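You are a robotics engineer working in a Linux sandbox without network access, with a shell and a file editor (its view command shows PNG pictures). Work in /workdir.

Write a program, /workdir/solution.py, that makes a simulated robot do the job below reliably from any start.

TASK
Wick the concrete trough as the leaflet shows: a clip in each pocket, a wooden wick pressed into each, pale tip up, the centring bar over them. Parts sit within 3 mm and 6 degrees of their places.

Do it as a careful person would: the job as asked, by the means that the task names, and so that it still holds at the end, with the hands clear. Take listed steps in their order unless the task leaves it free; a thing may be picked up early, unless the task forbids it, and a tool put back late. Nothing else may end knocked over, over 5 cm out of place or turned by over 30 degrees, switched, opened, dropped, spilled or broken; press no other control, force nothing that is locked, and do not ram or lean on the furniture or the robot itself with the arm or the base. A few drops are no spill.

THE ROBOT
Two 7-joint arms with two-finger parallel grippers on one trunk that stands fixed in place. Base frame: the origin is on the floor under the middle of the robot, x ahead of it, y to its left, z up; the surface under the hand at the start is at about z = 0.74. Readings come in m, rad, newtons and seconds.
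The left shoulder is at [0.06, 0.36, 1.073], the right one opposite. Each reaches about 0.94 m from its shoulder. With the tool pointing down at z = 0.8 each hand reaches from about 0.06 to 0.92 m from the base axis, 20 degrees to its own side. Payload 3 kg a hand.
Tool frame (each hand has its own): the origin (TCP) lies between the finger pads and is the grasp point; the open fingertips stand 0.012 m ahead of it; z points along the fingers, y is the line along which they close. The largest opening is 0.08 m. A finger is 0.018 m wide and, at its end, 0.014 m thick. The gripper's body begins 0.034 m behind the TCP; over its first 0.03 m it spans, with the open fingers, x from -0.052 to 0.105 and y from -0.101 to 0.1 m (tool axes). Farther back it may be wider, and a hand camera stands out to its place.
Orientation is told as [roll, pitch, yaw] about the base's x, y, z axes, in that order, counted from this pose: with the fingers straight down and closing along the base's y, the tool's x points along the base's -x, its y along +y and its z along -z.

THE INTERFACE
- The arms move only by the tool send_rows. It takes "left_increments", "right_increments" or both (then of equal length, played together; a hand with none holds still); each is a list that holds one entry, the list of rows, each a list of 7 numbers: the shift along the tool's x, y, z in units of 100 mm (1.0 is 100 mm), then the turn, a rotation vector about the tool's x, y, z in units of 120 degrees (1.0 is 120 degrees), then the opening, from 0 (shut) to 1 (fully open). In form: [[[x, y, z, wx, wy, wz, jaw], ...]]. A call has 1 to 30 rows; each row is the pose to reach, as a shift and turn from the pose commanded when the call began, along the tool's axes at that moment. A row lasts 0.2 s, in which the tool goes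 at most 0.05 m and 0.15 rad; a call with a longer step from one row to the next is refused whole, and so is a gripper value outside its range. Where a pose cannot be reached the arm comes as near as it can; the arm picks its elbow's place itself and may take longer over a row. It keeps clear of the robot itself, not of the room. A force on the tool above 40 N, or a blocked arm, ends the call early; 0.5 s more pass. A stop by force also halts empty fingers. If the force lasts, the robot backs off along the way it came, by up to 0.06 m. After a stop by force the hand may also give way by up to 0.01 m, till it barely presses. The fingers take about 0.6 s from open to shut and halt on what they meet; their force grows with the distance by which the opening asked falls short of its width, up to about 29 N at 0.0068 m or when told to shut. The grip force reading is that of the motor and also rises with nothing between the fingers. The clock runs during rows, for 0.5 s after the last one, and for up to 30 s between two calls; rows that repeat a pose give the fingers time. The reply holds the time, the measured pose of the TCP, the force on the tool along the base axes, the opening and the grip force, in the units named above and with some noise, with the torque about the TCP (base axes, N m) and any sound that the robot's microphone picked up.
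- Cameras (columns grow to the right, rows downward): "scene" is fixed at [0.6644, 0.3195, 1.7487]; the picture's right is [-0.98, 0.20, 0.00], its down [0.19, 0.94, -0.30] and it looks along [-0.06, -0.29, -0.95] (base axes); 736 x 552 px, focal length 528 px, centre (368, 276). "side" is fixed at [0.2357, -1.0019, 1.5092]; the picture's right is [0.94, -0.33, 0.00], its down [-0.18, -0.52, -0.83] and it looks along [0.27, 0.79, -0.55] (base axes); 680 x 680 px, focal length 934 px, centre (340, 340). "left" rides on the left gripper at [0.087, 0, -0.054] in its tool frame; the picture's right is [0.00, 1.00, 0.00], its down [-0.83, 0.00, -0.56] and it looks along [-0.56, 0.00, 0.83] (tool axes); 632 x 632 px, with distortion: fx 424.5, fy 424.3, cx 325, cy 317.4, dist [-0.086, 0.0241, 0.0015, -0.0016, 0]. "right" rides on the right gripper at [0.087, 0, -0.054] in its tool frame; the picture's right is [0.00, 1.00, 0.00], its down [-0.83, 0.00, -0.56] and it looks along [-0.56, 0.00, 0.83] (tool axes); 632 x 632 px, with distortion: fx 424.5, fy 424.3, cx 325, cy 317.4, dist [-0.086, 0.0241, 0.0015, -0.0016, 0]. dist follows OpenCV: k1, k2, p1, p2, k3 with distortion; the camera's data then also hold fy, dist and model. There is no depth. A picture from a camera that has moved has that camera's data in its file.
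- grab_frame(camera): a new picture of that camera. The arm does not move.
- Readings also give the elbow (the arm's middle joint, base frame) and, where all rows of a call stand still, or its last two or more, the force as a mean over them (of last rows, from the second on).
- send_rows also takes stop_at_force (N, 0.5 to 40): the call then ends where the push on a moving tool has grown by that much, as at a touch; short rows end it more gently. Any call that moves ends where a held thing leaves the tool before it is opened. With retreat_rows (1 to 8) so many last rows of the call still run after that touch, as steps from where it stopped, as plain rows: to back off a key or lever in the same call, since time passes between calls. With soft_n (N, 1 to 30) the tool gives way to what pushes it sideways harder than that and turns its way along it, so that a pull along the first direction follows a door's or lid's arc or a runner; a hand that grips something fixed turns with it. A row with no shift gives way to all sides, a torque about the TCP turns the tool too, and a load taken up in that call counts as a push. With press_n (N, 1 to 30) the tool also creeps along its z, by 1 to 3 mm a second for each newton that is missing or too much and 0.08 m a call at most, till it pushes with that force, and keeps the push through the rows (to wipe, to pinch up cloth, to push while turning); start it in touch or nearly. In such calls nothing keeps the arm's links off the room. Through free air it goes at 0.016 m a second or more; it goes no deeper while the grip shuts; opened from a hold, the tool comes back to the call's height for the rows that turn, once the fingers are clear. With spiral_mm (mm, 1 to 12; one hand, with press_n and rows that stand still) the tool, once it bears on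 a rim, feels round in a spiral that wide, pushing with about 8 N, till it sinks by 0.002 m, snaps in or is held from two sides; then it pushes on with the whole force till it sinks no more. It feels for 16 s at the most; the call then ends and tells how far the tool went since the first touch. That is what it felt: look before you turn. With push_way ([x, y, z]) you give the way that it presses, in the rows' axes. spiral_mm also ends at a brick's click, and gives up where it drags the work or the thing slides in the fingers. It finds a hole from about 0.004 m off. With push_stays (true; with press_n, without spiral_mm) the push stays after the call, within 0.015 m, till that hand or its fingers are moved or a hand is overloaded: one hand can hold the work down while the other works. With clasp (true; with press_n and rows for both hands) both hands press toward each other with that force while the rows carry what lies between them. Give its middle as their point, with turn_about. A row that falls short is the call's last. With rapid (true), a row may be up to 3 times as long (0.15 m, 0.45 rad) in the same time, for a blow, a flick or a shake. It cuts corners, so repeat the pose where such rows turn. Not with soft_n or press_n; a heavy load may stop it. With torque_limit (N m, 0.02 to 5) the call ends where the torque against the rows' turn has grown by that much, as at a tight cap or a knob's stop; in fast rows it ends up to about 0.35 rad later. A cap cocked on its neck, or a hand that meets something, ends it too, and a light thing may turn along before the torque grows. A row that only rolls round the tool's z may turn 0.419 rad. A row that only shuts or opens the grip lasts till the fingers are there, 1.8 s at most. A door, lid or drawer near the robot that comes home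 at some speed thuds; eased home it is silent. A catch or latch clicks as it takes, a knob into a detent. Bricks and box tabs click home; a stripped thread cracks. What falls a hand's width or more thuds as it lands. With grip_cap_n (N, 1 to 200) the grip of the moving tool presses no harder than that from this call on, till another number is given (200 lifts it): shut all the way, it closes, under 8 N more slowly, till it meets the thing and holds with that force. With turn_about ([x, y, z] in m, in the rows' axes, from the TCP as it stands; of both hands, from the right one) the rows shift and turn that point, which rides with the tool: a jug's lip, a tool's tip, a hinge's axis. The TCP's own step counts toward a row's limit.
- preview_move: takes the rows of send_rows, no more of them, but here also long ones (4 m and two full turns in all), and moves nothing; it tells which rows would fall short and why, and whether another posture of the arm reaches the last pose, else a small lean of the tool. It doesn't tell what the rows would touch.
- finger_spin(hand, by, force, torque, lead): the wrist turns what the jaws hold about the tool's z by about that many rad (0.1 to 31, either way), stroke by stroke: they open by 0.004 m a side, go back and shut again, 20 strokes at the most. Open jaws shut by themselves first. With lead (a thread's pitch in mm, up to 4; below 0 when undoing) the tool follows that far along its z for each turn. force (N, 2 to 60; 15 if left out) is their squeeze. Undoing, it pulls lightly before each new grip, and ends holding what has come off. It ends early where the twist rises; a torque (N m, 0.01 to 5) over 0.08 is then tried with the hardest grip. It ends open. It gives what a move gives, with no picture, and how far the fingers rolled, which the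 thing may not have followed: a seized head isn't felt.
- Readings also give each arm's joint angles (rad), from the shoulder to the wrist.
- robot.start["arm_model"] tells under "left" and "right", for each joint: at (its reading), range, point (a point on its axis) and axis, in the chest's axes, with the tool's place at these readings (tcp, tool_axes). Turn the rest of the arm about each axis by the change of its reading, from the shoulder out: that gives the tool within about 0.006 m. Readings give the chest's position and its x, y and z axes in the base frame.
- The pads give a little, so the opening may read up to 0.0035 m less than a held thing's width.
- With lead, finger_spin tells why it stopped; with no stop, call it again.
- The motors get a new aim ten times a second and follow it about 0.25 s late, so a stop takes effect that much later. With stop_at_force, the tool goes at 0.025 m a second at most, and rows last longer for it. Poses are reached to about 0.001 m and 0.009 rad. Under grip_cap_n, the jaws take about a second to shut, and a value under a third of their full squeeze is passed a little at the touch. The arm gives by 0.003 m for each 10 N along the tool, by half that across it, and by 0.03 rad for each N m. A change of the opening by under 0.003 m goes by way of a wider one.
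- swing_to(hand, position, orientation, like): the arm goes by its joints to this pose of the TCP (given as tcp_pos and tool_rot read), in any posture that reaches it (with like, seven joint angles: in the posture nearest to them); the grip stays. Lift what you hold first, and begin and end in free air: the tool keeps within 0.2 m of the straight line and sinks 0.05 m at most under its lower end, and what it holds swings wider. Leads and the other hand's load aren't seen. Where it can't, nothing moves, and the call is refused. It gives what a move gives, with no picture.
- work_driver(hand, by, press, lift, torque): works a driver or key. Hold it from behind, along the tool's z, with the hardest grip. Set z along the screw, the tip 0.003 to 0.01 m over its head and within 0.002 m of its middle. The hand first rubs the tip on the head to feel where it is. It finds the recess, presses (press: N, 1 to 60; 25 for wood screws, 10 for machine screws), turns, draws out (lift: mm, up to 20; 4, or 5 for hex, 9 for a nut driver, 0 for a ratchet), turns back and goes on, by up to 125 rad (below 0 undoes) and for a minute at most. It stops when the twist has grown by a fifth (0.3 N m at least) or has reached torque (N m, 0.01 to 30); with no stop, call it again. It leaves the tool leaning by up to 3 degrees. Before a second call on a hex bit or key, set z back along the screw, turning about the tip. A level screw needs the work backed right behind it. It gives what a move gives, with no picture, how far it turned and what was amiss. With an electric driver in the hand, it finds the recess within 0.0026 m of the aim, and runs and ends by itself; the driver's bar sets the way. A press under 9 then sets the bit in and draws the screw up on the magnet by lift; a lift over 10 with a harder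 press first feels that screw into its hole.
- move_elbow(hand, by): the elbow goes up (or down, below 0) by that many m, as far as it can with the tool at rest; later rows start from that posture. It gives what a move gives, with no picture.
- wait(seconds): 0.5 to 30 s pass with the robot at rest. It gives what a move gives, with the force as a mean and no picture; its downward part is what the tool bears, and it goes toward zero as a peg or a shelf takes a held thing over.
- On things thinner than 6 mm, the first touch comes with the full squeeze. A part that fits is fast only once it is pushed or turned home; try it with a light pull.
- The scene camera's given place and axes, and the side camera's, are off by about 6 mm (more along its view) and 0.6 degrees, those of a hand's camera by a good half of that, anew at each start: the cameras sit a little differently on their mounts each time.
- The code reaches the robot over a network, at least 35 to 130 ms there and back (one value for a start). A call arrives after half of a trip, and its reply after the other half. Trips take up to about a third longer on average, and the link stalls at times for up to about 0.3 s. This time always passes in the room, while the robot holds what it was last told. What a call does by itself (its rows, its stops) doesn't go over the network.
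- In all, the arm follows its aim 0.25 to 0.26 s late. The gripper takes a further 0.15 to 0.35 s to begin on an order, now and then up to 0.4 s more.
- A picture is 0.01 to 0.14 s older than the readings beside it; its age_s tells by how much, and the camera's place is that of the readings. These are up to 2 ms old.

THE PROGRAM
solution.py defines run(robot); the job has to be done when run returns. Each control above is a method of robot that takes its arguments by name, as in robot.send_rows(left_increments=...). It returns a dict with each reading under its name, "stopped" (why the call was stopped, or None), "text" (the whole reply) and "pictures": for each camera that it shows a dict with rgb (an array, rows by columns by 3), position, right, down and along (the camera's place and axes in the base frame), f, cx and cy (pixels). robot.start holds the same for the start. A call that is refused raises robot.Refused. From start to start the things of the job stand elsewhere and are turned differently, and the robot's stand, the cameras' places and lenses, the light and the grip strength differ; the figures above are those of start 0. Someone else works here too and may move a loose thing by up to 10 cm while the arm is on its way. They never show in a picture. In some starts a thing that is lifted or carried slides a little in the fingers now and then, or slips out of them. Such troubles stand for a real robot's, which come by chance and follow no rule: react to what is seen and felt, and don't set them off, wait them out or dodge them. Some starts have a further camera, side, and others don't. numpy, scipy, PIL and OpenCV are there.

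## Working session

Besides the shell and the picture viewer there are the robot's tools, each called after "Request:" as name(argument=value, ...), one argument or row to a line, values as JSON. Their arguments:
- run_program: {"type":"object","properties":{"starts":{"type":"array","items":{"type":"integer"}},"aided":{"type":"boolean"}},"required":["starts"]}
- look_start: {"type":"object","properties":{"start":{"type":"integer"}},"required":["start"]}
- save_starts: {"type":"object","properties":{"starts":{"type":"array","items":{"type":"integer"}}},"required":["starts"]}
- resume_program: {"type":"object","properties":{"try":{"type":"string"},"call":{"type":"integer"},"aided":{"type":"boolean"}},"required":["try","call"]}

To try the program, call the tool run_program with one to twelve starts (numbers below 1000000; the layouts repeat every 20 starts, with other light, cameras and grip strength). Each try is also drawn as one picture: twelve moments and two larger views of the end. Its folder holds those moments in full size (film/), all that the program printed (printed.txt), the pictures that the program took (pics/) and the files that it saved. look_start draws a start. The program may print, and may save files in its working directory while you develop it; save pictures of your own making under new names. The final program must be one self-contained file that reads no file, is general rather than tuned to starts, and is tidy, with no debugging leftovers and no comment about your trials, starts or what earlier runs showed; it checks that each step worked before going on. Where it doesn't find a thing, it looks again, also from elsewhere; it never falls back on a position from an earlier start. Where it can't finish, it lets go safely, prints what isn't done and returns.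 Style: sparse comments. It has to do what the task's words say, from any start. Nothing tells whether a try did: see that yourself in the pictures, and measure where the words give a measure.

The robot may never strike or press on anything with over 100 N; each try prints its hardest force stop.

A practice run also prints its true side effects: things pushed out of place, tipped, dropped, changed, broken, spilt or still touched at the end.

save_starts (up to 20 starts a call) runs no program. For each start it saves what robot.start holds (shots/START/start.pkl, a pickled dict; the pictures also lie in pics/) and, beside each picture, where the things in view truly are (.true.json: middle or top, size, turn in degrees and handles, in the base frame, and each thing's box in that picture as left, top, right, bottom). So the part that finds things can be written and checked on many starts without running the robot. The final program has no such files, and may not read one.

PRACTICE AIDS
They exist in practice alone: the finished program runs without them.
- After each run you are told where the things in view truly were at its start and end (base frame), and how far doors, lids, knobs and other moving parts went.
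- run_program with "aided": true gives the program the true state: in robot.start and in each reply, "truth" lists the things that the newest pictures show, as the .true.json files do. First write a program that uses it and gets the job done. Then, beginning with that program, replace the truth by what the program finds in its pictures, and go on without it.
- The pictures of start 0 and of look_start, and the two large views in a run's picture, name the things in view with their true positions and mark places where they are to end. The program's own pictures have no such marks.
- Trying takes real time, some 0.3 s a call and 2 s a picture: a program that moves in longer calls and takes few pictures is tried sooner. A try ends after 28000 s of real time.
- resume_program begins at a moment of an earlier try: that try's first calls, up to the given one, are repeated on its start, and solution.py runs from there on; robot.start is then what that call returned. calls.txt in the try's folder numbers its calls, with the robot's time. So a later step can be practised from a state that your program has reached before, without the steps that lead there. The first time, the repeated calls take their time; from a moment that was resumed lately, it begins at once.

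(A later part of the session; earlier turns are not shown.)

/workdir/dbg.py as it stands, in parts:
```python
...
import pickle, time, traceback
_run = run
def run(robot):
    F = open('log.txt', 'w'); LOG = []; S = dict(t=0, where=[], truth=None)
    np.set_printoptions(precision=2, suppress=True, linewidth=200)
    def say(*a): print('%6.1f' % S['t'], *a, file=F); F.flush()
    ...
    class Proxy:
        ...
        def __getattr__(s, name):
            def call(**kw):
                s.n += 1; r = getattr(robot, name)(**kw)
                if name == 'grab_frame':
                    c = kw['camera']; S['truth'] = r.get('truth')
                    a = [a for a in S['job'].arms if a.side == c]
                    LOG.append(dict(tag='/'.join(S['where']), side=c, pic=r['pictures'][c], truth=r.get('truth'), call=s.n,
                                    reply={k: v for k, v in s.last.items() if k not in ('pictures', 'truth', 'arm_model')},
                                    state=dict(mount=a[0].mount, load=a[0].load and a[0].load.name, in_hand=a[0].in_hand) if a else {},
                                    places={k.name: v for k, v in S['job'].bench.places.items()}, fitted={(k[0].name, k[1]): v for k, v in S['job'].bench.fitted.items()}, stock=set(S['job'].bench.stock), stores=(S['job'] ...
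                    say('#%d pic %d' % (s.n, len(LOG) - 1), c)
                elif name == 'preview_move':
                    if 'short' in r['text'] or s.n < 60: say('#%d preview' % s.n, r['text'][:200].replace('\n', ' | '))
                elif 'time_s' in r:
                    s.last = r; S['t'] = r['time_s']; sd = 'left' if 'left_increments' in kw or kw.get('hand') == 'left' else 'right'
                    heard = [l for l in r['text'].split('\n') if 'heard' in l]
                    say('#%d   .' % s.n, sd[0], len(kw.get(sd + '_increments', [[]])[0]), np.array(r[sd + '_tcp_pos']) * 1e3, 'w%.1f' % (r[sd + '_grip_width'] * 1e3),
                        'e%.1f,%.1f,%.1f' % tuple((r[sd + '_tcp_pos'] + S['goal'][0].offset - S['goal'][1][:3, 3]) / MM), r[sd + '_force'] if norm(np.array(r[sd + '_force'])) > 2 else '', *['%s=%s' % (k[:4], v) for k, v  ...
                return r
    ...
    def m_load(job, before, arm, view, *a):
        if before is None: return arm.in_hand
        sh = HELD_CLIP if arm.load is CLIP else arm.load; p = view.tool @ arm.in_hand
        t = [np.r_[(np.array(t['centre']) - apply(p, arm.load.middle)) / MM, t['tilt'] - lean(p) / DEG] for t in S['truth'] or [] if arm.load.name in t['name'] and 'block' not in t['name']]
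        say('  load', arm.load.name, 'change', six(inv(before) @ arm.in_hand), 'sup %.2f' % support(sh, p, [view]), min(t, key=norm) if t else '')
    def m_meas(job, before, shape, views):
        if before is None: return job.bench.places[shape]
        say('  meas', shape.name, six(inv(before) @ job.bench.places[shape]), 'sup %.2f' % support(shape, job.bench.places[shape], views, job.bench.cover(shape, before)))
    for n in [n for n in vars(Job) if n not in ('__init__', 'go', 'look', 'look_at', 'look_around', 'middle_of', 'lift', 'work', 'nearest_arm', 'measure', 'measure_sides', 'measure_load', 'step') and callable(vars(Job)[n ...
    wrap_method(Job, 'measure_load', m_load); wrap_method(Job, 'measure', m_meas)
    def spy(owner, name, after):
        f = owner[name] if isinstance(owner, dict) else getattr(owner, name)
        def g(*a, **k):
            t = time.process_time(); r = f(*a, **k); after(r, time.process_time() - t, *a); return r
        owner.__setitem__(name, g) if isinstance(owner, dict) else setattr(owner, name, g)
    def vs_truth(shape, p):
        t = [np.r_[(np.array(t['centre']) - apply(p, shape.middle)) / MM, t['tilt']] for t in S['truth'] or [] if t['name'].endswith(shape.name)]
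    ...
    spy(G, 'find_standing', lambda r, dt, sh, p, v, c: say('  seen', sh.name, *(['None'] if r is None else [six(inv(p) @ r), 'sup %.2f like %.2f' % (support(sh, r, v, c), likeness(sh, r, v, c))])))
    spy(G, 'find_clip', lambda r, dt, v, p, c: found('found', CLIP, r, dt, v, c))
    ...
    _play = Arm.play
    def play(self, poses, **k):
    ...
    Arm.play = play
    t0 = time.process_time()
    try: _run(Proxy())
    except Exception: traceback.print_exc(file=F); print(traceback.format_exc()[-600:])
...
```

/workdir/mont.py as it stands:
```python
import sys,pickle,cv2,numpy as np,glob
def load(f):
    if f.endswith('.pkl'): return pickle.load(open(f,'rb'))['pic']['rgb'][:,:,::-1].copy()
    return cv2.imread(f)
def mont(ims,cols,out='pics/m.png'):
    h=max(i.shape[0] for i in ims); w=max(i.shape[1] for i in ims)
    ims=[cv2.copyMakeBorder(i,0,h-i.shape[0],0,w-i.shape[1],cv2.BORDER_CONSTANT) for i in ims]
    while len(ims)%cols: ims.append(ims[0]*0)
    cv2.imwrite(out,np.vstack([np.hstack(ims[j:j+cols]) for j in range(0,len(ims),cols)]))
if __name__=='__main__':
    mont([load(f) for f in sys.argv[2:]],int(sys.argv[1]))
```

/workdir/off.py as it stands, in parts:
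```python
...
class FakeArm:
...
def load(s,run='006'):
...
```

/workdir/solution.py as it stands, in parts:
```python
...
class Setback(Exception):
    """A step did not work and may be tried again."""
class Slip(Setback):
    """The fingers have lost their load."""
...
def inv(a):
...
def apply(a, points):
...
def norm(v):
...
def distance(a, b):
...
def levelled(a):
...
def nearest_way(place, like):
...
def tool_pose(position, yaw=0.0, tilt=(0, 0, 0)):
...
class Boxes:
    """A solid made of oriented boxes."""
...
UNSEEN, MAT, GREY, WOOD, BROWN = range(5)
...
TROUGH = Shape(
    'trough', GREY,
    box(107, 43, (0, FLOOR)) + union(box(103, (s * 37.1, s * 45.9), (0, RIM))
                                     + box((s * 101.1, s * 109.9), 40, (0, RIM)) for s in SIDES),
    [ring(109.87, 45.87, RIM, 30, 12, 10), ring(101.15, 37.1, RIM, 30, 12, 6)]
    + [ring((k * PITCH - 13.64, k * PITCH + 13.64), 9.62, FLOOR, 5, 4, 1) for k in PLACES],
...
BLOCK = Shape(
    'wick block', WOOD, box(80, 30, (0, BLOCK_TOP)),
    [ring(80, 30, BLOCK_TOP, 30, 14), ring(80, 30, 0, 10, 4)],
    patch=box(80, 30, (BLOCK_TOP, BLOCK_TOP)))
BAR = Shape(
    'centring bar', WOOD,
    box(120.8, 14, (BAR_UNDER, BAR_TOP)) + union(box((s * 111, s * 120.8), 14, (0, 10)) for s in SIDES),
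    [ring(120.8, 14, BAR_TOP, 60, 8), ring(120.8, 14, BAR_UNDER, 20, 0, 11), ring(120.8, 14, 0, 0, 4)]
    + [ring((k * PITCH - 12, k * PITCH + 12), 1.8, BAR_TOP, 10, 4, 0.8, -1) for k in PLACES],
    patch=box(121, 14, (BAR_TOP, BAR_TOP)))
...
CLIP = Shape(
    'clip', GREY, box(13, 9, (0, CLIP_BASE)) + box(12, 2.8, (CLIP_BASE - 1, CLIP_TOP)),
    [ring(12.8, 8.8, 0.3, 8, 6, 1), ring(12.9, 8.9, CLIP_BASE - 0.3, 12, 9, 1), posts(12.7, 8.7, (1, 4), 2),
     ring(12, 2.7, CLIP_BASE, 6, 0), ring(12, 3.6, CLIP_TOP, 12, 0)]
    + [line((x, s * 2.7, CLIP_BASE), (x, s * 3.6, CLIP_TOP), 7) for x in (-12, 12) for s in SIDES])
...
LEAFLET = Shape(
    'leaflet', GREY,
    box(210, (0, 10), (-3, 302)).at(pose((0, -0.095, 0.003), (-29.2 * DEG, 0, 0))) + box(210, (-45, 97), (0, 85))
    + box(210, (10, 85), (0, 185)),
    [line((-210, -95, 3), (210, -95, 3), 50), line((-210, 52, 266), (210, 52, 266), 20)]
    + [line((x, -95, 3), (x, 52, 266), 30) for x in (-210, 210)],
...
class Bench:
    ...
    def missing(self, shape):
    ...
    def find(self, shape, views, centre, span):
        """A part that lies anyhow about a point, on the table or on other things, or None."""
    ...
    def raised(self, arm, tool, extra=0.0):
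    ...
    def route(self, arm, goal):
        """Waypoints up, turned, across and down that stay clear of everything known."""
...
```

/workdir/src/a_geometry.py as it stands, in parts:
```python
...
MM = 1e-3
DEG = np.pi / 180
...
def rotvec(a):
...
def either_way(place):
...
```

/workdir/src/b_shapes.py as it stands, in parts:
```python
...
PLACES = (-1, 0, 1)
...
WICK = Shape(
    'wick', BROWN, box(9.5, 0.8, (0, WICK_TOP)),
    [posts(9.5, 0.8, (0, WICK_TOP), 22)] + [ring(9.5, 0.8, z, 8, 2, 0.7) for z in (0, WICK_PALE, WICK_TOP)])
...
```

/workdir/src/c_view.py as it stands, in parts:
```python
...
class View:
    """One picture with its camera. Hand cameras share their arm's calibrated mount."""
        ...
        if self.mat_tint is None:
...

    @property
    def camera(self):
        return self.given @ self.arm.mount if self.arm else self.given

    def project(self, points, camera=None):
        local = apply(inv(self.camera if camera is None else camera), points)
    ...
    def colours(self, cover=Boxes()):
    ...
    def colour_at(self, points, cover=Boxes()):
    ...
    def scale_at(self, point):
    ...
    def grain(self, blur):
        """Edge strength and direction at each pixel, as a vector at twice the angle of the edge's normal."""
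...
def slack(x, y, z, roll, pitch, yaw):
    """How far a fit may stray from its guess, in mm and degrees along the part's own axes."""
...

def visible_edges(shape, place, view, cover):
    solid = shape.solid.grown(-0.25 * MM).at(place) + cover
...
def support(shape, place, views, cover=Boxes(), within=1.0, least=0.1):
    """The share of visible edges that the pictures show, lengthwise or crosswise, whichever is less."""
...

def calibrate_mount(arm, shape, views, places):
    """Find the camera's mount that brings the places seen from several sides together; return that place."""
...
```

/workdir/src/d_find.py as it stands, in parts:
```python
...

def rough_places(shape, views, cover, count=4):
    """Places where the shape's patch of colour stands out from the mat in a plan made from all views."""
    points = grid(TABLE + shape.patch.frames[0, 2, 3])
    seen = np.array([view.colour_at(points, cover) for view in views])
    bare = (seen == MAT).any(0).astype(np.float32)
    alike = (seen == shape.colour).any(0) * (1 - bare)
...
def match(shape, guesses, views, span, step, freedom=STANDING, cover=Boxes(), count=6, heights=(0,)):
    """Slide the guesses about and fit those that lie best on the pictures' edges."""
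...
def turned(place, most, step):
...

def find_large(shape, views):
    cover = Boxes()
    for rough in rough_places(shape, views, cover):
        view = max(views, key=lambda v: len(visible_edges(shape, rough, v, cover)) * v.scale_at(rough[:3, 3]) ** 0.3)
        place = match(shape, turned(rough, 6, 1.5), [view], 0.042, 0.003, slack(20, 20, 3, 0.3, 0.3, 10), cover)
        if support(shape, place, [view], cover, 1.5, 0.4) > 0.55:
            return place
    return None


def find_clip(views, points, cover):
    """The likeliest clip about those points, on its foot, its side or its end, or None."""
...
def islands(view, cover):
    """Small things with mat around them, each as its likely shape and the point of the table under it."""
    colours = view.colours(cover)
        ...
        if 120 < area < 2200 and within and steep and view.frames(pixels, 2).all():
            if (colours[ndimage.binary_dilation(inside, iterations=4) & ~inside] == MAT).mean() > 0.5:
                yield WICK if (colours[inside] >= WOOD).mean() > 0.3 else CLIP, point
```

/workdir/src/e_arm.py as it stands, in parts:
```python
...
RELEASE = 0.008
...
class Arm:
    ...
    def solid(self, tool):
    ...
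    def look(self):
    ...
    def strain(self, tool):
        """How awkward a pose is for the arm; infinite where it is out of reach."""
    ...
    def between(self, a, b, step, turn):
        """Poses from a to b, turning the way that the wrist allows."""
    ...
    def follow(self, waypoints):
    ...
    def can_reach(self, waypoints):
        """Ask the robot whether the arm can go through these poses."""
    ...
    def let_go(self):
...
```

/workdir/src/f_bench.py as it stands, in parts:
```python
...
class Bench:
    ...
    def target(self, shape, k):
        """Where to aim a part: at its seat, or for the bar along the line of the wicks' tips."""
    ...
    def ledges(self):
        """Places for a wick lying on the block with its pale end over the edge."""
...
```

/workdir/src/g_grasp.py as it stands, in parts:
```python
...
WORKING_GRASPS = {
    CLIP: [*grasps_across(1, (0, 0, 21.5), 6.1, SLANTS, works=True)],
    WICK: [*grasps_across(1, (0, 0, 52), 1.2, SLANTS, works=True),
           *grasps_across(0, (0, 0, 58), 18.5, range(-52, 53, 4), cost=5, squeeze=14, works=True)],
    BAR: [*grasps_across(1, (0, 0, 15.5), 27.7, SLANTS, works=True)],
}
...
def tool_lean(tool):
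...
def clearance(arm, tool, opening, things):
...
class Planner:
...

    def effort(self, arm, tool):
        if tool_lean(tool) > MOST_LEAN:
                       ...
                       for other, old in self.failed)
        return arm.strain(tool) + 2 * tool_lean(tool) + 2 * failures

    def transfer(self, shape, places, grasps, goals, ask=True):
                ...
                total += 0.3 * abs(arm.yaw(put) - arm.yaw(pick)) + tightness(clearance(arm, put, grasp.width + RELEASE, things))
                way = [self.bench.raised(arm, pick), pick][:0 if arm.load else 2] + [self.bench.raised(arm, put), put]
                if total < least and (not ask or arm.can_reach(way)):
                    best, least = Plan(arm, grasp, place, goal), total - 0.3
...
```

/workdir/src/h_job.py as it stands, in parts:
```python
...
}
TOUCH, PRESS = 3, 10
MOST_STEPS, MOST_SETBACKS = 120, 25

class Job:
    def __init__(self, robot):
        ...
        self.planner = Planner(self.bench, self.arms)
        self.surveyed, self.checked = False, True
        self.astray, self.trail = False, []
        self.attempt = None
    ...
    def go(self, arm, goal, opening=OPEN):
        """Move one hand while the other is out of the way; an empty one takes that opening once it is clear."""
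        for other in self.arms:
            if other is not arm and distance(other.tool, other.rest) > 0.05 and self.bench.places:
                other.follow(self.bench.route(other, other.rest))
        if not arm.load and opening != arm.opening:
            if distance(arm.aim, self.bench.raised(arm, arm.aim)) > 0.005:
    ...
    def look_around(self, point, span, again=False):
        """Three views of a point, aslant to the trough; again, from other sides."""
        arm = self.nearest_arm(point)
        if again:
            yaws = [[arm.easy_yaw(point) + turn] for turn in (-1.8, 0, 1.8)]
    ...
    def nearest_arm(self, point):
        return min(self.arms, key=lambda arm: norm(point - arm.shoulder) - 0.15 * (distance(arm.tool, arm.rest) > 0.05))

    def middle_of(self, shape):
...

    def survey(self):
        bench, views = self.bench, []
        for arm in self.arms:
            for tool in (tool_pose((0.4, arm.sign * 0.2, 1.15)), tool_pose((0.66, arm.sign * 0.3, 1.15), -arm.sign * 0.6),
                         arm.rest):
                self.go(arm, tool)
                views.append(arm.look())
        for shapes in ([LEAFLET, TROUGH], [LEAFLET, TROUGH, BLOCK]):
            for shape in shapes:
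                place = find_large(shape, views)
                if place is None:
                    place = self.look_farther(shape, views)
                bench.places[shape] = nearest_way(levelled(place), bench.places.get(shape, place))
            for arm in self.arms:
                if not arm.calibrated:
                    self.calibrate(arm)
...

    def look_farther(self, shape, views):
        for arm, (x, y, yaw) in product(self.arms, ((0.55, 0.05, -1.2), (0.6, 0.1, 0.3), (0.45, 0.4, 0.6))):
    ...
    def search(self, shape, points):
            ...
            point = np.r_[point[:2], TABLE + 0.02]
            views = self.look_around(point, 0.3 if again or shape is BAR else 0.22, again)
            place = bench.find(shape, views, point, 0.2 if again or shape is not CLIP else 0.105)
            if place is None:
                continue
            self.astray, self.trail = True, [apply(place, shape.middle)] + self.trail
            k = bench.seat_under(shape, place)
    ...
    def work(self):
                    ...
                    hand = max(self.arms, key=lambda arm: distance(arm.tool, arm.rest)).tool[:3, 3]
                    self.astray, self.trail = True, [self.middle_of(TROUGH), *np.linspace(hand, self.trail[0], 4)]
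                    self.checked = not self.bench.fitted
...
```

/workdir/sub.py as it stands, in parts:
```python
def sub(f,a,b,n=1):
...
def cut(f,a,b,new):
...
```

```bash
cd /workdir && cat > e1.py <<'EOF'
from sub import *
d='src/d_find.py'
sub(d,"""            if (colours[ndimage.binary_dilation(inside, iterations=4) & ~inside] == MAT).mean() > 0.5:
""","""            around = colours[ndimage.binary_dilation(inside, iterations=4) & ~inside]
            if (around == MAT).mean() > 0.5 and norm(view.grain(0.8)[inside]).mean() > 0.11:
""")
sub(d,'"""Small things with mat around them,','"""Small things with edges and with mat around them,')
sub(d,"def rough_places(shape, views, cover, count=4):","def rough_places(shape, views, count=4):")
sub(d,"seen = np.array([view.colour_at(points, cover) for view in views])\n    bare","seen = np.array([view.colour_at(points) for view in views])\n    bare")
cut(d,"def find_large","def find_clip",'''def find_large(shape, views):
    for rough in rough_places(shape, views):
        view = max(views, key=lambda v: len(visible_edges(shape, rough, v)) * v.scale_at(rough[:3, 3]) ** 0.3)
        place = match(shape, turned(rough, 6, 1.5), [view], 0.042, 0.003, slack(20, 20, 3, 0.3, 0.3, 10))
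        if support(shape, place, [view], within=1.5, least=0.4) > 0.55:
            return place
    return None


''')
sub('src/c_view.py',"def visible_edges(shape, place, view, cover):","def visible_edges(shape, place, view, cover=Boxes()):")

g='src/g_grasp.py'
sub(g,"""    def effort(self, arm, tool):""","""    def make_way(self, arm):
        for other in self.arms:
            if other is not arm and other.busy and self.bench.places:
                other.follow(self.bench.route(other, other.rest))

    def reaches(self, arm, tools):
        self.make_way(arm)
        return arm.can_reach([p for tool in tools for p in (self.bench.raised(arm, tool), tool)])

    def effort(self, arm, tool):""")
sub(g,"return arm.strain(tool) + 2 * tool_lean(tool) + 2 * failures","return arm.strain(tool) + 2 * tool_lean(tool) + 2 * failures + 0.2 * (not arm.busy)")
sub(g,"""                way = [self.bench.raised(arm, pick), pick][:0 if arm.load else 2] + [self.bench.raised(arm, put), put]
                if total < least and (not ask or arm.can_reach(way)):""","""                if total < least and (not ask or self.reaches(arm, [put] if arm.load else [pick, put])):""")
sub('src/e_arm.py',"""    @property
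    def force(self):
        return np.array(self.reply[self.side + '_force'])

""","""    @property
    def busy(self):
        return distance(self.tool, self.rest) > 0.05

""")
h='src/h_job.py'
sub(h,"""        for other in self.arms:
            if other is not arm and distance(other.tool, other.rest) > 0.05 and self.bench.places:
                other.follow(self.bench.route(other, other.rest))
""","        self.planner.make_way(arm)\n")
sub(h,"0.15 * (distance(arm.tool, arm.rest) > 0.05))","0.15 * arm.busy)")
cut(h,"    def survey(self):","            for arm in self.arms:\n                if not arm.calibrated",'''    def survey(self):
        """Look over the whole table; from the second time on, from more sides."""
        bench, views = self.bench, []
        for arm in self.arms:
            for tool in [tool_pose((x, arm.sign * y, 1.15), arm.sign * yaw) for x, y, yaw in self.outlooks] + [arm.rest]:
                self.go(arm, tool)
                views.append(arm.look())
        self.outlooks = OUTLOOKS
        for shapes in ([LEAFLET, TROUGH], [LEAFLET, TROUGH, BLOCK]):
            for shape in shapes:
                place = find_large(shape, views)
                if place is None:
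                    raise Setback(f'the {shape.name} was not found')
                bench.places[shape] = nearest_way(levelled(place), bench.places.get(shape, place))
''')
cut(h,"    def look_farther","    def calibrate","")
sub(h,"TOUCH, PRESS = 3, 10\n","OUTLOOKS = [(0.4, 0.2, 0), (0.66, 0.3, -0.6), (0.55, 0.05, -1.2), (0.6, 0.1, 0.3), (0.45, 0.4, 0.6)]\nTOUCH, PRESS = 3, 10\n")
sub(h,"        self.surveyed, self.checked = False, True\n","        self.outlooks = OUTLOOKS[:2]\n        self.surveyed, self.checked = False, True\n")
sub(h,"""            views = self.look_around(point, 0.3 if again or shape is BAR else 0.22, again)
            place = bench.find(shape, views, point, 0.2 if again or shape is not CLIP else 0.105)
            if place is None:
                continue
""","""            views = self.look_around(point, 0.3 if again else near, again)
            place = bench.find(shape, views, point, 0.2 if again or shape is not CLIP else 0.105)
            if place is not None and (again or norm((apply(place, shape.middle) - point)[:2]) > 0.05):
                point = apply(place, shape.middle)
                views = self.look_around(point, near, again)
                place = bench.find(shape, views, point, 0.2 if shape is BAR else 0.06)
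            if place is None:
                continue
""")
sub(h,"""from other sides.\"\"\"
        bench = self.bench
""","""from other sides.\"\"\"
        bench, near = self.bench, 0.3 if shape is BAR else 0.22
""")
sub(h,"[self.middle_of(TROUGH), *np.linspace(hand, self.trail[0], 4)]","[*np.linspace(hand, self.trail[0], 4), self.middle_of(TROUGH)]")

# dev hook: forced drops
sub('dbg.py',"    t0 = time.process_time()\n","""    if DROPS:
        G['MOST_SETBACKS'] = 14
        rng = np.random.default_rng(int(abs(sum(robot.start['pictures']['left']['position'])) * 1e7) + SEED)
        todo = {n: (int(rng.integers(0, 3)) if n != 'centring bar' else 0) for n in DROPS}
        _insert = Job.insert
        def insert(self, arm, goal):
            n = arm.load.name
            if n in todo and todo[n] <= (1 if arm.load is BAR else 3) - len(self.bench.missing(arm.load)):
                del todo[n]
                a, b = self.bench.raised(arm, arm.aim), self.bench.raised(arm, goal @ inv(arm.in_hand))
                ps = arm.between(a, b, 0.005, 9); f = min(1, rng.uniform(*DROPS[n]))
                self.go(arm, ps[int(f * (len(ps) - 1))]); say('FORCED DROP', n, '%.2f' % f); print('forced', n, '%.2f' % f)
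                arm.let_go(); raise Slip('dropped for a test')
            return _insert(self, arm, goal)
        Job.insert = insert
    t0 = time.process_time()
""")
sub('dbg.py',"_run = run\n","_run = run\nDROPS = {}; SEED = 0\n")
sub('dbg.py',"if 'short' in r['text'] or s.n < 60:","if 'short' in r['text']:")
sub('dbg.py',"'look_around', ","'look_around', 'fetch_from_block', 'collect', 'deliver', 'press_home', ")
EOF
python e1.py && cat > b.sh <<'EOF'
#!/bin/bash
# b.sh "python line with DROPS"  -> dev build
cd /workdir; cat src/*.py dbg.py > solution.py; echo "$1" >> solution.py; python -c "import solution"
EOF
chmod +x b.sh; ./b.sh "DROPS = {'clip': (0.5, 1.1), 'wick': (0.2, 0.7)}"
```

```text
(no output)
```

Request:
run_program(
  starts=[0,3,6,8],
  aided=true,
)

```text
start 0: the program ran to its end; ended at 3468 s after 2005 calls; force stops 0; side effects: none; picture: runs/015_start0/film.png
truly, at the start (base frame, m): concrete trough middle [0.652, 0.044, 0.763], turned 83.0 degrees; wick clip middle [0.687, 0.4, 0.751], turned 28.0 degrees; wick clip middle [0.67, 0.263, 0.751], turned 58.0 degrees; wick clip middle [0.755, 0.143, 0.751], turned 106.0 degrees; centring bar middle [0.487, -0.25, 0.748], turned -131.0 degrees; wooden wick middle [0.698, -0.217, 0.781], turned -87.0 degrees; wooden wick middle [0.7, -0.267, 0.781], turned -87.0 degrees; wooden wick middle [0.703, -0.317, 0.781], turned -87.0 degrees; wick block middle [0.702, -0.267, 0.753], turned -87.0 degrees; leaflet middle [0.953, -0.069, 0.873], turned -95.0 degrees
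truly, at the end (base frame, m): concrete trough middle [0.65, 0.045, 0.763], turned 83.0 degrees; wick clip middle [0.658, 0.106, 0.758], turned -97.0 degrees; wick clip middle [0.651, 0.045, 0.758], turned -97.0 degrees; wick clip middle [0.643, -0.017, 0.758], turned 83.0 degrees; centring bar middle [0.487, -0.25, 0.748], turned -131.0 degrees; wooden wick middle [0.651, 0.045, 0.786], turned -97.0 degrees; wooden wick middle [0.721, -0.338, 0.767], turned -177.0 degrees; wooden wick middle [0.701, -0.316, 0.781], turned -88.0 degrees
forced clip 1.00
Setback: dropped for a test.
Setback: the left hand touched something on its way.
Setback: the clip slipped out of the fingers.
Setback: the clip slipped out of the fingers.
forced wick 0.66
Setback: dropped for a test.
Setback: the wick was not gripped.
Not done: 2 x wick not in place, 1 x centring bar not in place.
cpu 667 s, robot 3468 s, 491 pictures

start 3: the program ran to its end; ended at 3465 s after 1589 calls; force stops 0; side effects: none; picture: runs/015_start3/film.png
truly, at the start (base frame, m): concrete trough middle [0.525, 0.029, 0.763], turned -173.0 degrees; wick clip middle [0.692, 0.199, 0.751], turned -60.0 degrees; wick clip middle [0.572, 0.13, 0.751], turned -30.0 degrees; wick clip middle [0.687, 0.09, 0.751], turned 93.0 degrees; centring bar middle [0.49, -0.219, 0.748], turned 105.0 degrees; wooden wick middle [0.677, -0.193, 0.781], turned -92.0 degrees; wooden wick middle [0.676, -0.243, 0.781], turned -92.0 degrees; wooden wick middle [0.674, -0.293, 0.781], turned -92.0 degrees; leaflet middle [0.859, -0.057, 0.873], turned -89.0 degrees; wick block middle [0.677, -0.243, 0.753], turned -92.0 degrees
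truly, at the end (base frame, m): concrete trough middle [0.524, 0.029, 0.763], turned -173.0 degrees; wick clip middle [0.524, 0.029, 0.758], turned 7.0 degrees; wick clip middle [0.585, 0.036, 0.758], turned 7.0 degrees; wick clip middle [0.463, 0.021, 0.758], turned 7.0 degrees; centring bar middle [0.49, -0.219, 0.748], turned 105.0 degrees; wooden wick middle [0.359, -0.242, 0.749], turned -90.0 degrees; wooden wick middle [0.675, -0.243, 0.781], turned -91.0 degrees; wooden wick middle [0.674, -0.293, 0.781], turned -91.0 degrees
forced clip 0.93
Setback: dropped for a test.
forced wick 0.54
Setback: dropped for a test.
Not done: 3 x wick not in place, 1 x centring bar not in place.
cpu 848 s, robot 3464 s, 378 pictures

start 6: the program ran to its end; ended at 593 s after 247 calls; force stops 0; side effects: none; picture: runs/015_start6/film.png
truly, at the start (base frame, m): concrete trough middle [0.605, 0.016, 0.763], turned -47.0 degrees; wick clip middle [0.636, 0.221, 0.751], turned 18.0 degrees; wick clip middle [0.594, 0.318, 0.751], turned 108.0 degrees; wick clip middle [0.424, 0.352, 0.751], turned 118.0 degrees; centring bar middle [0.53, -0.223, 0.748], turned 129.0 degrees; wooden wick middle [0.715, -0.156, 0.781], turned -83.0 degrees; wooden wick middle [0.721, -0.205, 0.781], turned -83.0 degrees; wooden wick middle [0.727, -0.255, 0.781], turned -83.0 degrees; wick block middle [0.722, -0.205, 0.753], turned -83.0 degrees
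truly, at the end (base frame, m): concrete trough middle [0.598, 0.016, 0.763], turned -47.0 degrees; wick clip middle [0.556, 0.062, 0.758], turned -47.0 degrees; wick clip middle [0.598, 0.016, 0.758], turned 133.0 degrees; wick clip middle [0.639, -0.029, 0.758], turned 133.0 degrees; centring bar middle [0.53, -0.223, 0.748], turned 129.0 degrees; wooden wick middle [0.653, -0.047, 0.754], turned -55.0 degrees; wooden wick middle [0.721, -0.205, 0.781], turned -83.0 degrees; wooden wick middle [0.727, -0.255, 0.781], turned -83.0 degrees
forced clip 0.50
Setback: dropped for a test.
forced wick 0.49
Setback: dropped for a test.
Setback: the fingers cannot get at the wick.
Setback: the fingers cannot get at the wick.
Setback: the fingers cannot get at the wick.
Setback: the fingers cannot get at the wick.
Setback: the fingers cannot get at the wick.
Setback: the fingers cannot get at the wick.
Setback: the fingers cannot get at the wick.
Setback: the fingers cannot get at the wick.
Setback: the fingers cannot get at the wick.
Setback: the fingers cannot get at the wick.
Setback: the fingers cannot get at the wick.
Setback: the fingers cannot get at the wick.
Not done: 3 x wick not in place, 1 x centring bar not in place.
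cpu 157 s, robot 593 s, 96 pictures

start 8: the program ran to its end; ended at 925 s after 493 calls; force stops 0; side effects: none; picture: runs/015_start8/film.png
truly, at the start (base frame, m): concrete trough middle [0.644, 0.091, 0.763], turned 83.0 degrees; wick clip middle [0.66, 0.32, 0.751], turned -153.0 degrees; wick clip middle [0.578, 0.375, 0.751], turned -133.0 degrees; wick clip middle [0.53, -0.042, 0.751], turned -47.0 degrees; centring bar middle [0.509, -0.217, 0.748], turned 60.0 degrees; wooden wick middle [0.709, -0.223, 0.781], turned -97.0 degrees; wooden wick middle [0.703, -0.273, 0.781], turned -97.0 degrees; wooden wick middle [0.698, -0.322, 0.781], turned -97.0 degrees; wick block middle [0.704, -0.273, 0.753], turned -97.0 degrees
truly, at the end (base frame, m): concrete trough middle [0.641, 0.091, 0.763], turned 83.0 degrees; wick clip middle [0.642, 0.092, 0.758], turned 83.0 degrees; wick clip middle [0.649, 0.153, 0.758], turned -97.0 degrees; wick clip middle [0.634, 0.029, 0.758], turned -97.0 degrees; centring bar middle [0.509, -0.217, 0.748], turned 60.0 degrees; wooden wick middle [0.642, 0.092, 0.786], turned -97.0 degrees; wooden wick middle [0.649, 0.152, 0.77], turned 83.0 degrees; wooden wick middle [0.634, 0.029, 0.786], turned -97.0 degrees
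Setback: the clip slipped out of the fingers.
forced wick 0.47
Setback: dropped for a test.
Setback: the wick is not where it was.
Setback: row 1 steps farther than a row can; nothing moved.
Setback: the right hand touched something on its way.
Setback: the clip was not found.
Setback: the clip is not where it was.
Setback: the right arm did not get there.
Setback: the right arm did not get there.
Setback: the right arm did not get there.
Setback: the right arm did not get there.
Setback: the right arm did not get there.
Setback: the right arm did not get there.
Setback: the right arm did not get there.
Not done: 1 x clip not in place, 1 x wick not in place, 1 x centring bar not in place.
cpu 120 s, robot 925 s, 161 pictures
```

```bash
cd /workdir; cat > lg.sh <<'EOF'
#!/bin/bash
# lg.sh run_start pattern nlines [all]
if [ -z "$4" ]; then awk "/$2/{f=1} f" runs/$1/log.txt | grep -v '   \. ' | awk '/ pic /{p=$4; next} {print $0, (p!=""?"@"p:""); p=""}' | cut -c1-170 | head -$3
else awk "/$2/{f=1} f" runs/$1/log.txt | awk '/ pic /{p=$4; next} {print $0, (p!=""?"@"p:""); p=""}' | tr -s ' ' | cut -c1-170 | head -$3; fi
EOF
chmod +x lg.sh; ./lg.sh 015_start3 'FORCED DROP wick' 45
```

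```text
 393.0 FORCED DROP wick 0.54 
 394.4 > inspect 
 401.8   meas trough [ 0.38  0.12  0.54 -0.03  0.02  0.19] sup 0.90 @71
 401.8   seen clip [-0.16 -0.02 -0.83 -0.17  0.12 -0.11] sup 0.70 like 0.43 
 401.8   seen clip [ 0.1  -0.75 -0.01 -1.1   0.33 -0.84] sup 0.69 like 0.48 
 401.8   seen clip [-0.14 -0.18  0.04 -0.04 -0.54 -0.28] sup 0.66 like 0.40 
 401.8 > fetch wick 
 401.8 > search wick  
 411.9   found wick [650.07 -45.14 749.5 ] tilt 90 like 0.75 sup 0.73 4s [-0.07  0.14 -0.5  90.  ] @74
 411.9   plan 0s None 
 411.9   plan 2s None 
 411.9   plan 1s right w66/78 [ 8. -0. 33.] lean 0>0 tilt 90 [607.  -80.  752.5]  
 411.9 > take wick   
 433.4   plan 0s None @76
 433.4   plan 0s None 
 433.4   plan 0s right w66/78 [-7.1  -0.92 33.  ] lean 0>0 tilt 90 [607.  -80.  752.5]  
 452.4 > fetch wick @77
 452.4 > search wick  
 462.0   found wick [639.8  -80.66 749.23] tilt 90 like 0.72 sup 0.65 4s [ 0.2  -0.34 -0.23 90.  ] @80
 462.0   plan 0s None 
 462.0   plan 2s None 
 462.0   plan 2s right w66/78 [ 8. -0. 33.] lean 0>0 tilt 90 [607.  -80.  752.5]  
 462.0 > take wick   
 486.8   plan 0s None @82
 486.8   plan 0s None 
 486.8   plan 0s right w66/78 [-7.81 -0.34 33.  ] lean 1>0 tilt 90 [607.  -80.  752.5]  
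 505.4 > fetch wick @83
 505.4 > search wick  
 515.0   found wick [639.22 -81.34 749.51] tilt 90 like 0.71 sup 0.67 5s [-0.22 -0.66 -0.51 90.  ] @86
 515.0   plan 0s None 
 515.0   plan 2s None 
 515.0   plan 2s right w66/78 [ 8. -0. 33.] lean 0>0 tilt 90 [607.  -80.  752.5]  
 515.0 > take wick   
 540.2   plan 0s None @88
 540.2   plan 0s None 
 540.2   plan 0s right w66/78 [-8.97  0.2  33.  ] lean 0>0 tilt 90 [ 527.  -120.   752.5]  
 558.9 > fetch wick @89
 558.9 > search wick  
 568.5   found wick [ 560.65 -121.2   748.71] tilt 90 like 0.71 sup 0.71 4s [-0.65 -0.8   0.29 90.  ] @92
 568.5   plan 0s None 
 568.5   plan 3s None 
 568.5   plan 2s right w66/78 [ 8. -0. 33.] lean 0>0 tilt 90 [ 527.  -120.   752.5]  
 568.5 > take wick   
 594.0   plan 0s None @94
 594.0   plan 0s None 
```

```bash
cd /workdir && ls shots | head -30 | tr '\n' ' '; cat > hz.py <<'EOF'
# offline harness: Job state from a logged picture
from off import *
for f in sorted(glob.glob('src/[e-h]_*.py')): exec(compile(open(f).read(),f,'exec'))
import off
def six(p): return np.r_[p[:3, 3] / MM, rotvec(p) / DEG]
SH={s.name:s for s in(TROUGH,BLOCK,BAR,WICK,CLIP,LEAFLET)}
class R:
    class Refused(Exception): pass
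    def preview_move(s,**k): return dict(text='')
_L={}
def log(run,s):
    if (run,s) not in _L: _L.clear(); _L[run,s]=pickle.load(open(f'runs/{run}_start{s}/log.pkl','rb'))
    return _L[run,s]
def job_at(run,s,i):
    e=log(run,s)[i]; r=R(); r.start=pickle.load(open(f'shots/{int(s)%20}/start.pkl','rb')); j=Job(r); b=j.bench
    b.places={SH[k]:v for k,v in e['places'].items()}; b.fitted={(SH[k[0]],k[1]):v for k,v in e['fitted'].items()}
    b.stock=set(e['stock']); b.stores=Boxes(*e['stores']); b.loose=[(SH[k],p) for k,p in e['loose']]
    j.planner.make_way=lambda a:None
    return j
def view(run,s,i):
    e=log(run,s)[i]; a=FakeArm(e['side']); a.width=e['reply'][a.side+'_grip_width']; a.mount=e['state']['mount']; a.mat_tint=e['state'].get('tint')
    if e['state']['load']: a.load=SH[e['state']['load']]; a.in_hand=e['state']['in_hand']
    v=View(e['pic'],a); v.e=e; v.truth=e['truth']; v.tag=e['tag']; return v
EOF
cat > g4.py <<'EOF'
from hz import *
j=job_at('015',3,74); b=j.bench; P=j.planner
G=[g for g in WORKING_GRASPS[WICK] if g.width>.01 and g.cost==5]
for arm in j.arms:
  print(arm.side)
  for k in PLACES:
    o=[]
    for g in G:
        for w in either_way(b.target(WICK,k))[:1]:
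            t=w@g.hold
            if 38*DEG<tool_lean(t)<46*DEG: o.append('%.0f:%.1f/%.0f%s'%(tool_lean(t)/DEG,P.effort(arm,t),clearance(arm,t,g.width+RELEASE,b.solid())/MM,'u' if t[2,0]>0 else 'd'))
    print(k,*o)
  for l in b.ledges():
    o=[]
    for g in G:
        t=l@g.hold
        if 44*DEG<tool_lean(t)<52*DEG: o.append('%.0f:%.1f/%.0f%s'%(tool_lean(t)/DEG,P.effort(arm,t),clearance(arm,t,g.opening,b.solid())/MM,'u' if t[2,0]>0 else 'd'))
    if arm.side=='right': print(six(l)[:2],*o)
EOF
python g4.py
```

```text
0 1 10 11 12 13 14 15 16 17 18 19 2 3 4 5 6 7 8 9 right
-1 44:inf/-infd 40:inf/-infd 40:inf/-infu 44:inf/-infu 44:1.5/12d 40:1.4/12d 40:1.4/12u 44:1.6/12u
0 44:inf/-infd 40:inf/-infd 40:inf/-infu 44:inf/-infu 44:1.5/27d 40:1.4/27d 40:1.4/27u 44:1.5/27u
1 44:inf/-infd 40:inf/-infd 40:inf/-infu 44:inf/-infu 44:1.5/12d 40:1.4/12d 40:1.4/12u 44:1.5/12u
[ 688.38 -187.78] 50:1.9/-19d 46:1.7/-12d 46:2.9/4u 50:3.0/5u
[ 668.39 -187.33] 50:inf/-infd 46:inf/-infd 46:inf/-infu 50:inf/-infu
[ 687.72 -217.77] 50:1.8/-19d 46:1.7/-12d 46:3.0/4u 50:3.1/5u
[ 667.72 -217.33] 50:inf/-infd 46:inf/-infd 46:inf/-infu 50:inf/-infu
[ 687.16 -242.76] 50:1.8/-19d 46:1.7/-14d 46:3.1/4u 50:3.3/5u
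[ 667.17 -242.32] 50:inf/-infd 46:inf/-infd 46:inf/-infu 50:inf/-infu
[ 686.61 -267.76] 50:1.8/-19d 46:1.7/-17d 46:3.2/4u 50:3.4/5u
[ 666.62 -267.31] 50:inf/-infd 46:inf/-infd 46:inf/-infu 50:inf/-infu
[ 685.95 -297.75] 50:1.8/-19d 46:1.7/-17d 46:3.4/4u 50:3.5/5u
[ 665.95 -297.31] 50:inf/-infd 46:inf/-infd 46:inf/-infu 50:inf/-infu
[ 662.06 -202.2 ] 50:inf/-infd 46:inf/-infd 46:1.6/4u 50:1.7/5u
[ 660.29 -282.18] 50:1.8/-20d 46:1.6/-13d 46:4.1/4u 50:4.2/5u
[ 694.05 -202.91] 50:inf/-infd 46:inf/-infd 46:1.7/-17u 50:2.0/-18u
[ 692.28 -282.89] 50:1.8/-20d 46:1.6/-13d 46:4.1/4u 50:4.2/5u
left
-1 44:1.5/12d 40:1.4/12d 40:1.4/12u 44:1.5/12u 44:inf/-infd 40:inf/-infd 40:inf/-infu 44:inf/-infu
0 44:1.5/27d 40:1.4/27d 40:1.4/27u 44:1.5/27u 44:inf/-infd 40:inf/-infd 40:inf/-infu 44:inf/-infu
1 44:1.5/12d 40:1.4/12d 40:1.4/12u 44:1.5/12u 44:inf/-infd 40:inf/-infd 40:inf/-infu 44:inf/-infu
```

```bash
cd /workdir && ./lg.sh 015_start8 'FORCED DROP wick' 100 | grep -v 'seen clip'
```

```text
 343.7 FORCED DROP wick 0.47 
 345.2 > inspect 
 354.9   meas trough [ 0.01 -0.09 -0.18 -0.01  0.01 -0.  ] sup 0.91 @67
 354.9   seen wick [-0.02  0.32  0.01  0.28  0.21  0.06] sup 0.83 like 0.66 
 354.9 > fetch wick 
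 354.9 > search wick  
 365.7   found wick [660.03 -91.54 740.92] tilt 90 like 0.77 sup 0.73 4s [-0.03  0.54  0.08 90.  ] @70
 365.7   plan 0s None 
 365.7   plan 1s right w18/31 [ 0. 15. 56.] lean 1>0 tilt 90 [ 694.77 -231.52  770.37]  
 365.7 > take wick   
 377.9 !  Setback('the wick is not where it was') @72
 377.9 > fetch wick 
 377.9 > search wick  
 388.3   found wick [711.82 -58.47 740.84] tilt 89 like 0.82 sup 0.77 4s [-0.82  0.47  0.16 90.  ] @75
 403.1   found wick [711.67 -58.59 741.38] tilt 90 like 0.81 sup 0.73 4s [-0.67  0.59 -0.38 90.  ] @78
 403.1   plan 0s None 
 403.1   plan 1s right w66/78 [-0. 15. 33.] lean 2>0 tilt 90 [ 722.38 -219.75  770.37]  
 403.1 > take wick   
 426.5   plan 0s None @80
 426.5   plan 0s right w66/78 [  1.  -11.3  33. ] lean 1>0 tilt 90 [ 722.38 -219.75  770.37]  
 442.5 > fetch wick @81
 442.5 > search wick  
 452.9   found wick [ 688.52 -216.5   767.44] tilt 89 like 0.78 sup 0.68 4s [-0.52  0.5  -0.44 90.  ] @84
 452.9   plan 0s right w18/31 [ 0.  0. 58.] lean 37>52 tilt 0 [634.68  29.16 752.45] works 
 452.9 > take wick   
 474.8 #260 preview right hand would fall short: row 4, 5 (row 4: joint 7 at its end (1 is at the shoulder); short by 0.006 m and 0.541 rad; another posture of the arm re
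 474.8 #261 preview right hand would fall short: row 4, 5 (row 4: joint 7 at its end (1 is at the shoulder); short by 0.012 m and 0.716 rad; another posture of the arm re
 474.8   plan 0s None 
 474.8   plan 0s right w18/31 [-0.    0.59 59.06] lean 37>38 tilt 90 [ 694.77 -231.52  770.37] works 
 492.8 > fetch wick @87
 492.8 > search wick  
 504.4   found wick [ 698.84 -199.18  766.71] tilt 89 like 0.69 sup 0.72 5s [ 0.16  0.18  0.29 90.  ] @90
 504.4   plan 0s right w18/31 [ 0.  0. 58.] lean 37>52 tilt 0 [634.68  29.16 752.45] works 
 504.4 > take wick   
 523.4   plan 0s right w18/31 [-0.    1.05 57.63] lean 37>52 tilt 0 [634.68  29.16 752.45] works @92
 523.4 > insert right  
 532.2   meas trough [ 0.28 -0.1   0.04 -0.03  0.05  0.08] sup 0.97 @93
 532.2   load wick change [ 0.54  0.25 -0.83 -2.36 -0.05  0.03] sup 0.67 [-0.22  1.04 -0.99 -1.27] 
 535.5   meas trough [ 1.41  1.5  -0.09 -0.01  0.03  0.48] sup 0.73 @94
 535.5   load wick change [-0.86 11.35 -0.23 15.82  1.2   0.44] sup 0.60 [ -2.01   0.92   0.49 -14.17] 
 535.5 !  Refused('row 1 steps farther than a row can; nothing moved') 
 535.5   plan 0s right w18/31 [-0.92  3.52 59.98] lean 55>39 tilt 0 [650.66 150.41 752.36] works 
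 535.5 > insert right  
 539.5   meas trough [-1.45 -1.42  0.13  0.03  0.02 -0.61] sup 0.90 @95
 539.5   load wick change [  0.67  -8.6    2.19 -12.49  -0.95  -0.1 ] sup 0.67 [-0.23  1.03 -0.16  1.56] 
 543.0   meas trough [-0.42  0.53  0.17 -0.03 -0.02 -0.15] sup 0.65 @96
 543.0   load wick change [ 0.08 -3.29 -0.16 -4.38 -0.15  0.08] sup 0.67 [ 0.34  0.29 -0.5  -2.18] 
 556.3 > inspect 
 571.5   meas trough [ 0.09 -0.45 -0.29  0.05 -0.05  0.21] sup 0.91 @99
 571.5   seen wick [-0.07 -0.31 -0.12 -0.23 -0.01 -0.19] sup 0.81 like 0.66 
 571.5   seen wick [-2.12  2.02  0.98  4.23  2.05 -0.85] sup 0.54 like 0.50 
 571.5 > reseat wick  
 577.4   plan 0s left w1/14 [ 0.  0. 52.] lean 5>0 tilt 0 [650.11 152.26 752.32] works 
 577.4 > take wick   
 581.3   meas trough [ 0.35 -0.22 -0.24 -0.05  0.01 -0.36] sup 0.84 @100
 582.5   meas trough [ 0.01 -0.25  0.19 -0.   -0.01 -0.01] sup 0.84 @101
 596.7 > inspect 
 608.6   meas trough [ 0.1  -0.22 -0.09  0.01  0.06  0.27] sup 0.91 @104
 608.6   seen wick [ 0.01  0.19 -0.35  0.22 -0.02 -0.43] sup 0.79 like 0.68 
 608.6   seen wick [ 0.99  1.73 -0.83 -1.06 -0.07  1.39] sup 0.72 like 0.54 
 608.6 > reseat wick  
 608.6   plan 0s left w1/14 [ 0.  0. 52.] lean 1>0 tilt 0 [649.49 151.86 752.24] works 
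 608.6 > take wick   
 611.9   meas trough [ 0.04 -0.47  0.03  0.   -0.04 -0.01] sup 0.84 @105
 613.4   meas trough [-0.1   0.1  -0.09  0.   -0.01 -0.04] sup 0.82 @106
 627.8 > inspect 
 638.5   meas trough [-0.04  0.17 -0.03  0.05  0.03  0.08] sup 0.92 @109
 638.5   seen wick [ 0.14  0.22 -0.18  0.12 -0.04 -0.21] sup 0.86 like 0.71 
 638.5   seen wick [ 0.63  1.2  -0.64  1.66 -0.19  0.68] sup 0.68 like 0.44 
 638.5 > fetch wick 
 647.1   meas wick block [ 0.29  1.56 -0.32 -0.01 -0.01 -0.05] sup 0.99 @110
 647.1   seen wick [-0.18  0.24  0.28 -1.04  0.14  0.17] sup 0.89 like 0.67 
 647.1   plan 0s right w1/14 [ 0.  0. 52.] lean 0>0 tilt 0 [633.74  28.98 752.1 ] works 
 647.1 > take wick   
 650.9   meas wick block [-0.62  0.04  0.15  0.    0.02  0.05] sup 1.00 @111
 652.5 !  Setback('the right hand touched something on its way') 
 652.5 > fetch wick 
 658.3   meas wick block [ 0.67  0.16  0.06  0.   -0.03 -0.05] sup 0.93 @112
 658.3   seen wick [-0.11 -0.12 -0.34 -2.57  0.2   0.14] sup 0.83 like 0.68 
 658.3   plan 0s right w1/14 [ 0.  0. 52.] lean 15>15 tilt 0 [633.74  28.98 752.1 ] works 
 658.3 > take wick   
 662.4   meas wick block [-0.47 -0.27 -0.    0.    0.03  0.1 ] sup 1.00 @113
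 664.1   meas wick block [ 0.06 -0.05 -0.15 -0.01 -0.02 -0.01] sup 1.00 @114
 671.7   plan 0s right w1/14 [ 0.05  0.   51.83] lean 15>15 tilt 0 [633.74  28.98 752.1 ] works 
 671.7 > insert right  
 676.0   meas trough [-0.17  0.31  0.3  -0.06 -0.04  0.3 ] sup 0.97 @115
 676.0   load wick change [ 0.08 -0.48  0.16  0.12  0.08 -0.11] sup 0.86 [-0.58  0.19  0.03 -0.06] 
 679.0   meas trough [-0.13 -0.19  0.15  0.    0.03  0.02] sup 0.87 @116
 679.0   load wick change [-0.06 -0.11  0.1  -0.11  0.03 -0.1 ] sup 0.88 [-0.83  0.23 -0.97 -0.11] 
 691.3 > inspect 
 703.3   meas trough [-0.07  0.01 -0.14  0.06 -0.06 -0.03] sup 0.90 @119
 703.3   seen wick [ 0.17 -0.06  0.68 -0.04 -0.07  0.62] sup 0.82 like 0.66 
 703.3   seen wick [-0.92  2.51  0.98  2.57  1.15 -0.95] sup 0.58 like 0.56 
 703.3   seen wick [ 0.28 -0.15  1.49 -0.47  0.08  0.09] sup 0.89 like 0.61 
 703.3 > reseat wick  
```

```bash
cd /workdir && ./lg.sh 015_start8 ' 543.0 ' 9 all;  ./lg.sh 015_start8 ' 650.9 ' 4 all; ./lg.sh 015_start8 '703.3 > reseat' 400 all | grep -B3 -m3 'did not get'; python show.py 015 8 420 4 84 86 93 94 96 97 98 99
```

```text
 543.0 #296 . r 13 [649.5 152.4 836.4] w18.6 e0.2,-0.5,0.1 stop=5 
 543.0 meas trough [-0.42 0.53 0.17 -0.03 -0.02 -0.15] sup 0.65 @96
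 543.0 load wick change [ 0.08 -3.29 -0.16 -4.38 -0.15 0.08] sup 0.67 [ 0.34 0.29 -0.5 -2.18] 
 544.1 #298 . r 1 [649.4 153.1 836.8] w18.6 e0.7,-0.1,0.3 
 549.4 #299 . r 26 [649.8 154.5 811.9] w18.6 e1.1,1.3,4.4 stop=3 STOP the force on the tool ch 
 552.0 #300 . r 10 [647.4 152.8 810. ] w18.6 e-1.3,-0.4,4.5 [0.0, -0.4, 9.3] stop=10 
 554.3 #301 . r 3 [647.4 153. 810.8] w26.7 e-1.3,-0.2,5.3 
 556.3 #302 . r 7 [648.6 151.7 829.8] w26.7 e-0.1,-1.5,-0.7 stop=10 
 556.3 > inspect 
 650.9 #354 . r 14 [ 695.4 -325.1 838.3] w14.9 e-5.7,-2.1,-5.3 
 650.9 meas wick block [-0.62 0.04 0.15 0. 0.02 0.05] sup 1.00 @111
 652.5 #356 . r 4 [ 696. -323.2 826.4] w14.1 e-5.6,-0.7,-3.8 stop=5 STOP the force on the tool ch 
 652.5 ! Setback('the right hand touched something on its way') 
 906.9 > fetch clip 
 906.9 > search clip 
 910.8 #481 . r 12 [672.1 13.5 896.6] w79.8 e29.6,-74.6,-10.8 
 910.8 ! Setback('the right arm did not get there') 
 910.8 > fetch clip 
 910.8 > search clip 
 911.6 #482 . r 1 [672.1 13.7 895.6] w79.8 e29.6,-74.4,-11.8 
 911.6 ! Setback('the right arm did not get there') 
 911.6 > fetch clip 
 911.6 > search clip 
 912.5 #483 . r 1 [672.1 13.7 895.7] w79.8 e29.6,-74.4,-11.7 
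 912.5 ! Setback('the right arm did not get there') 
```

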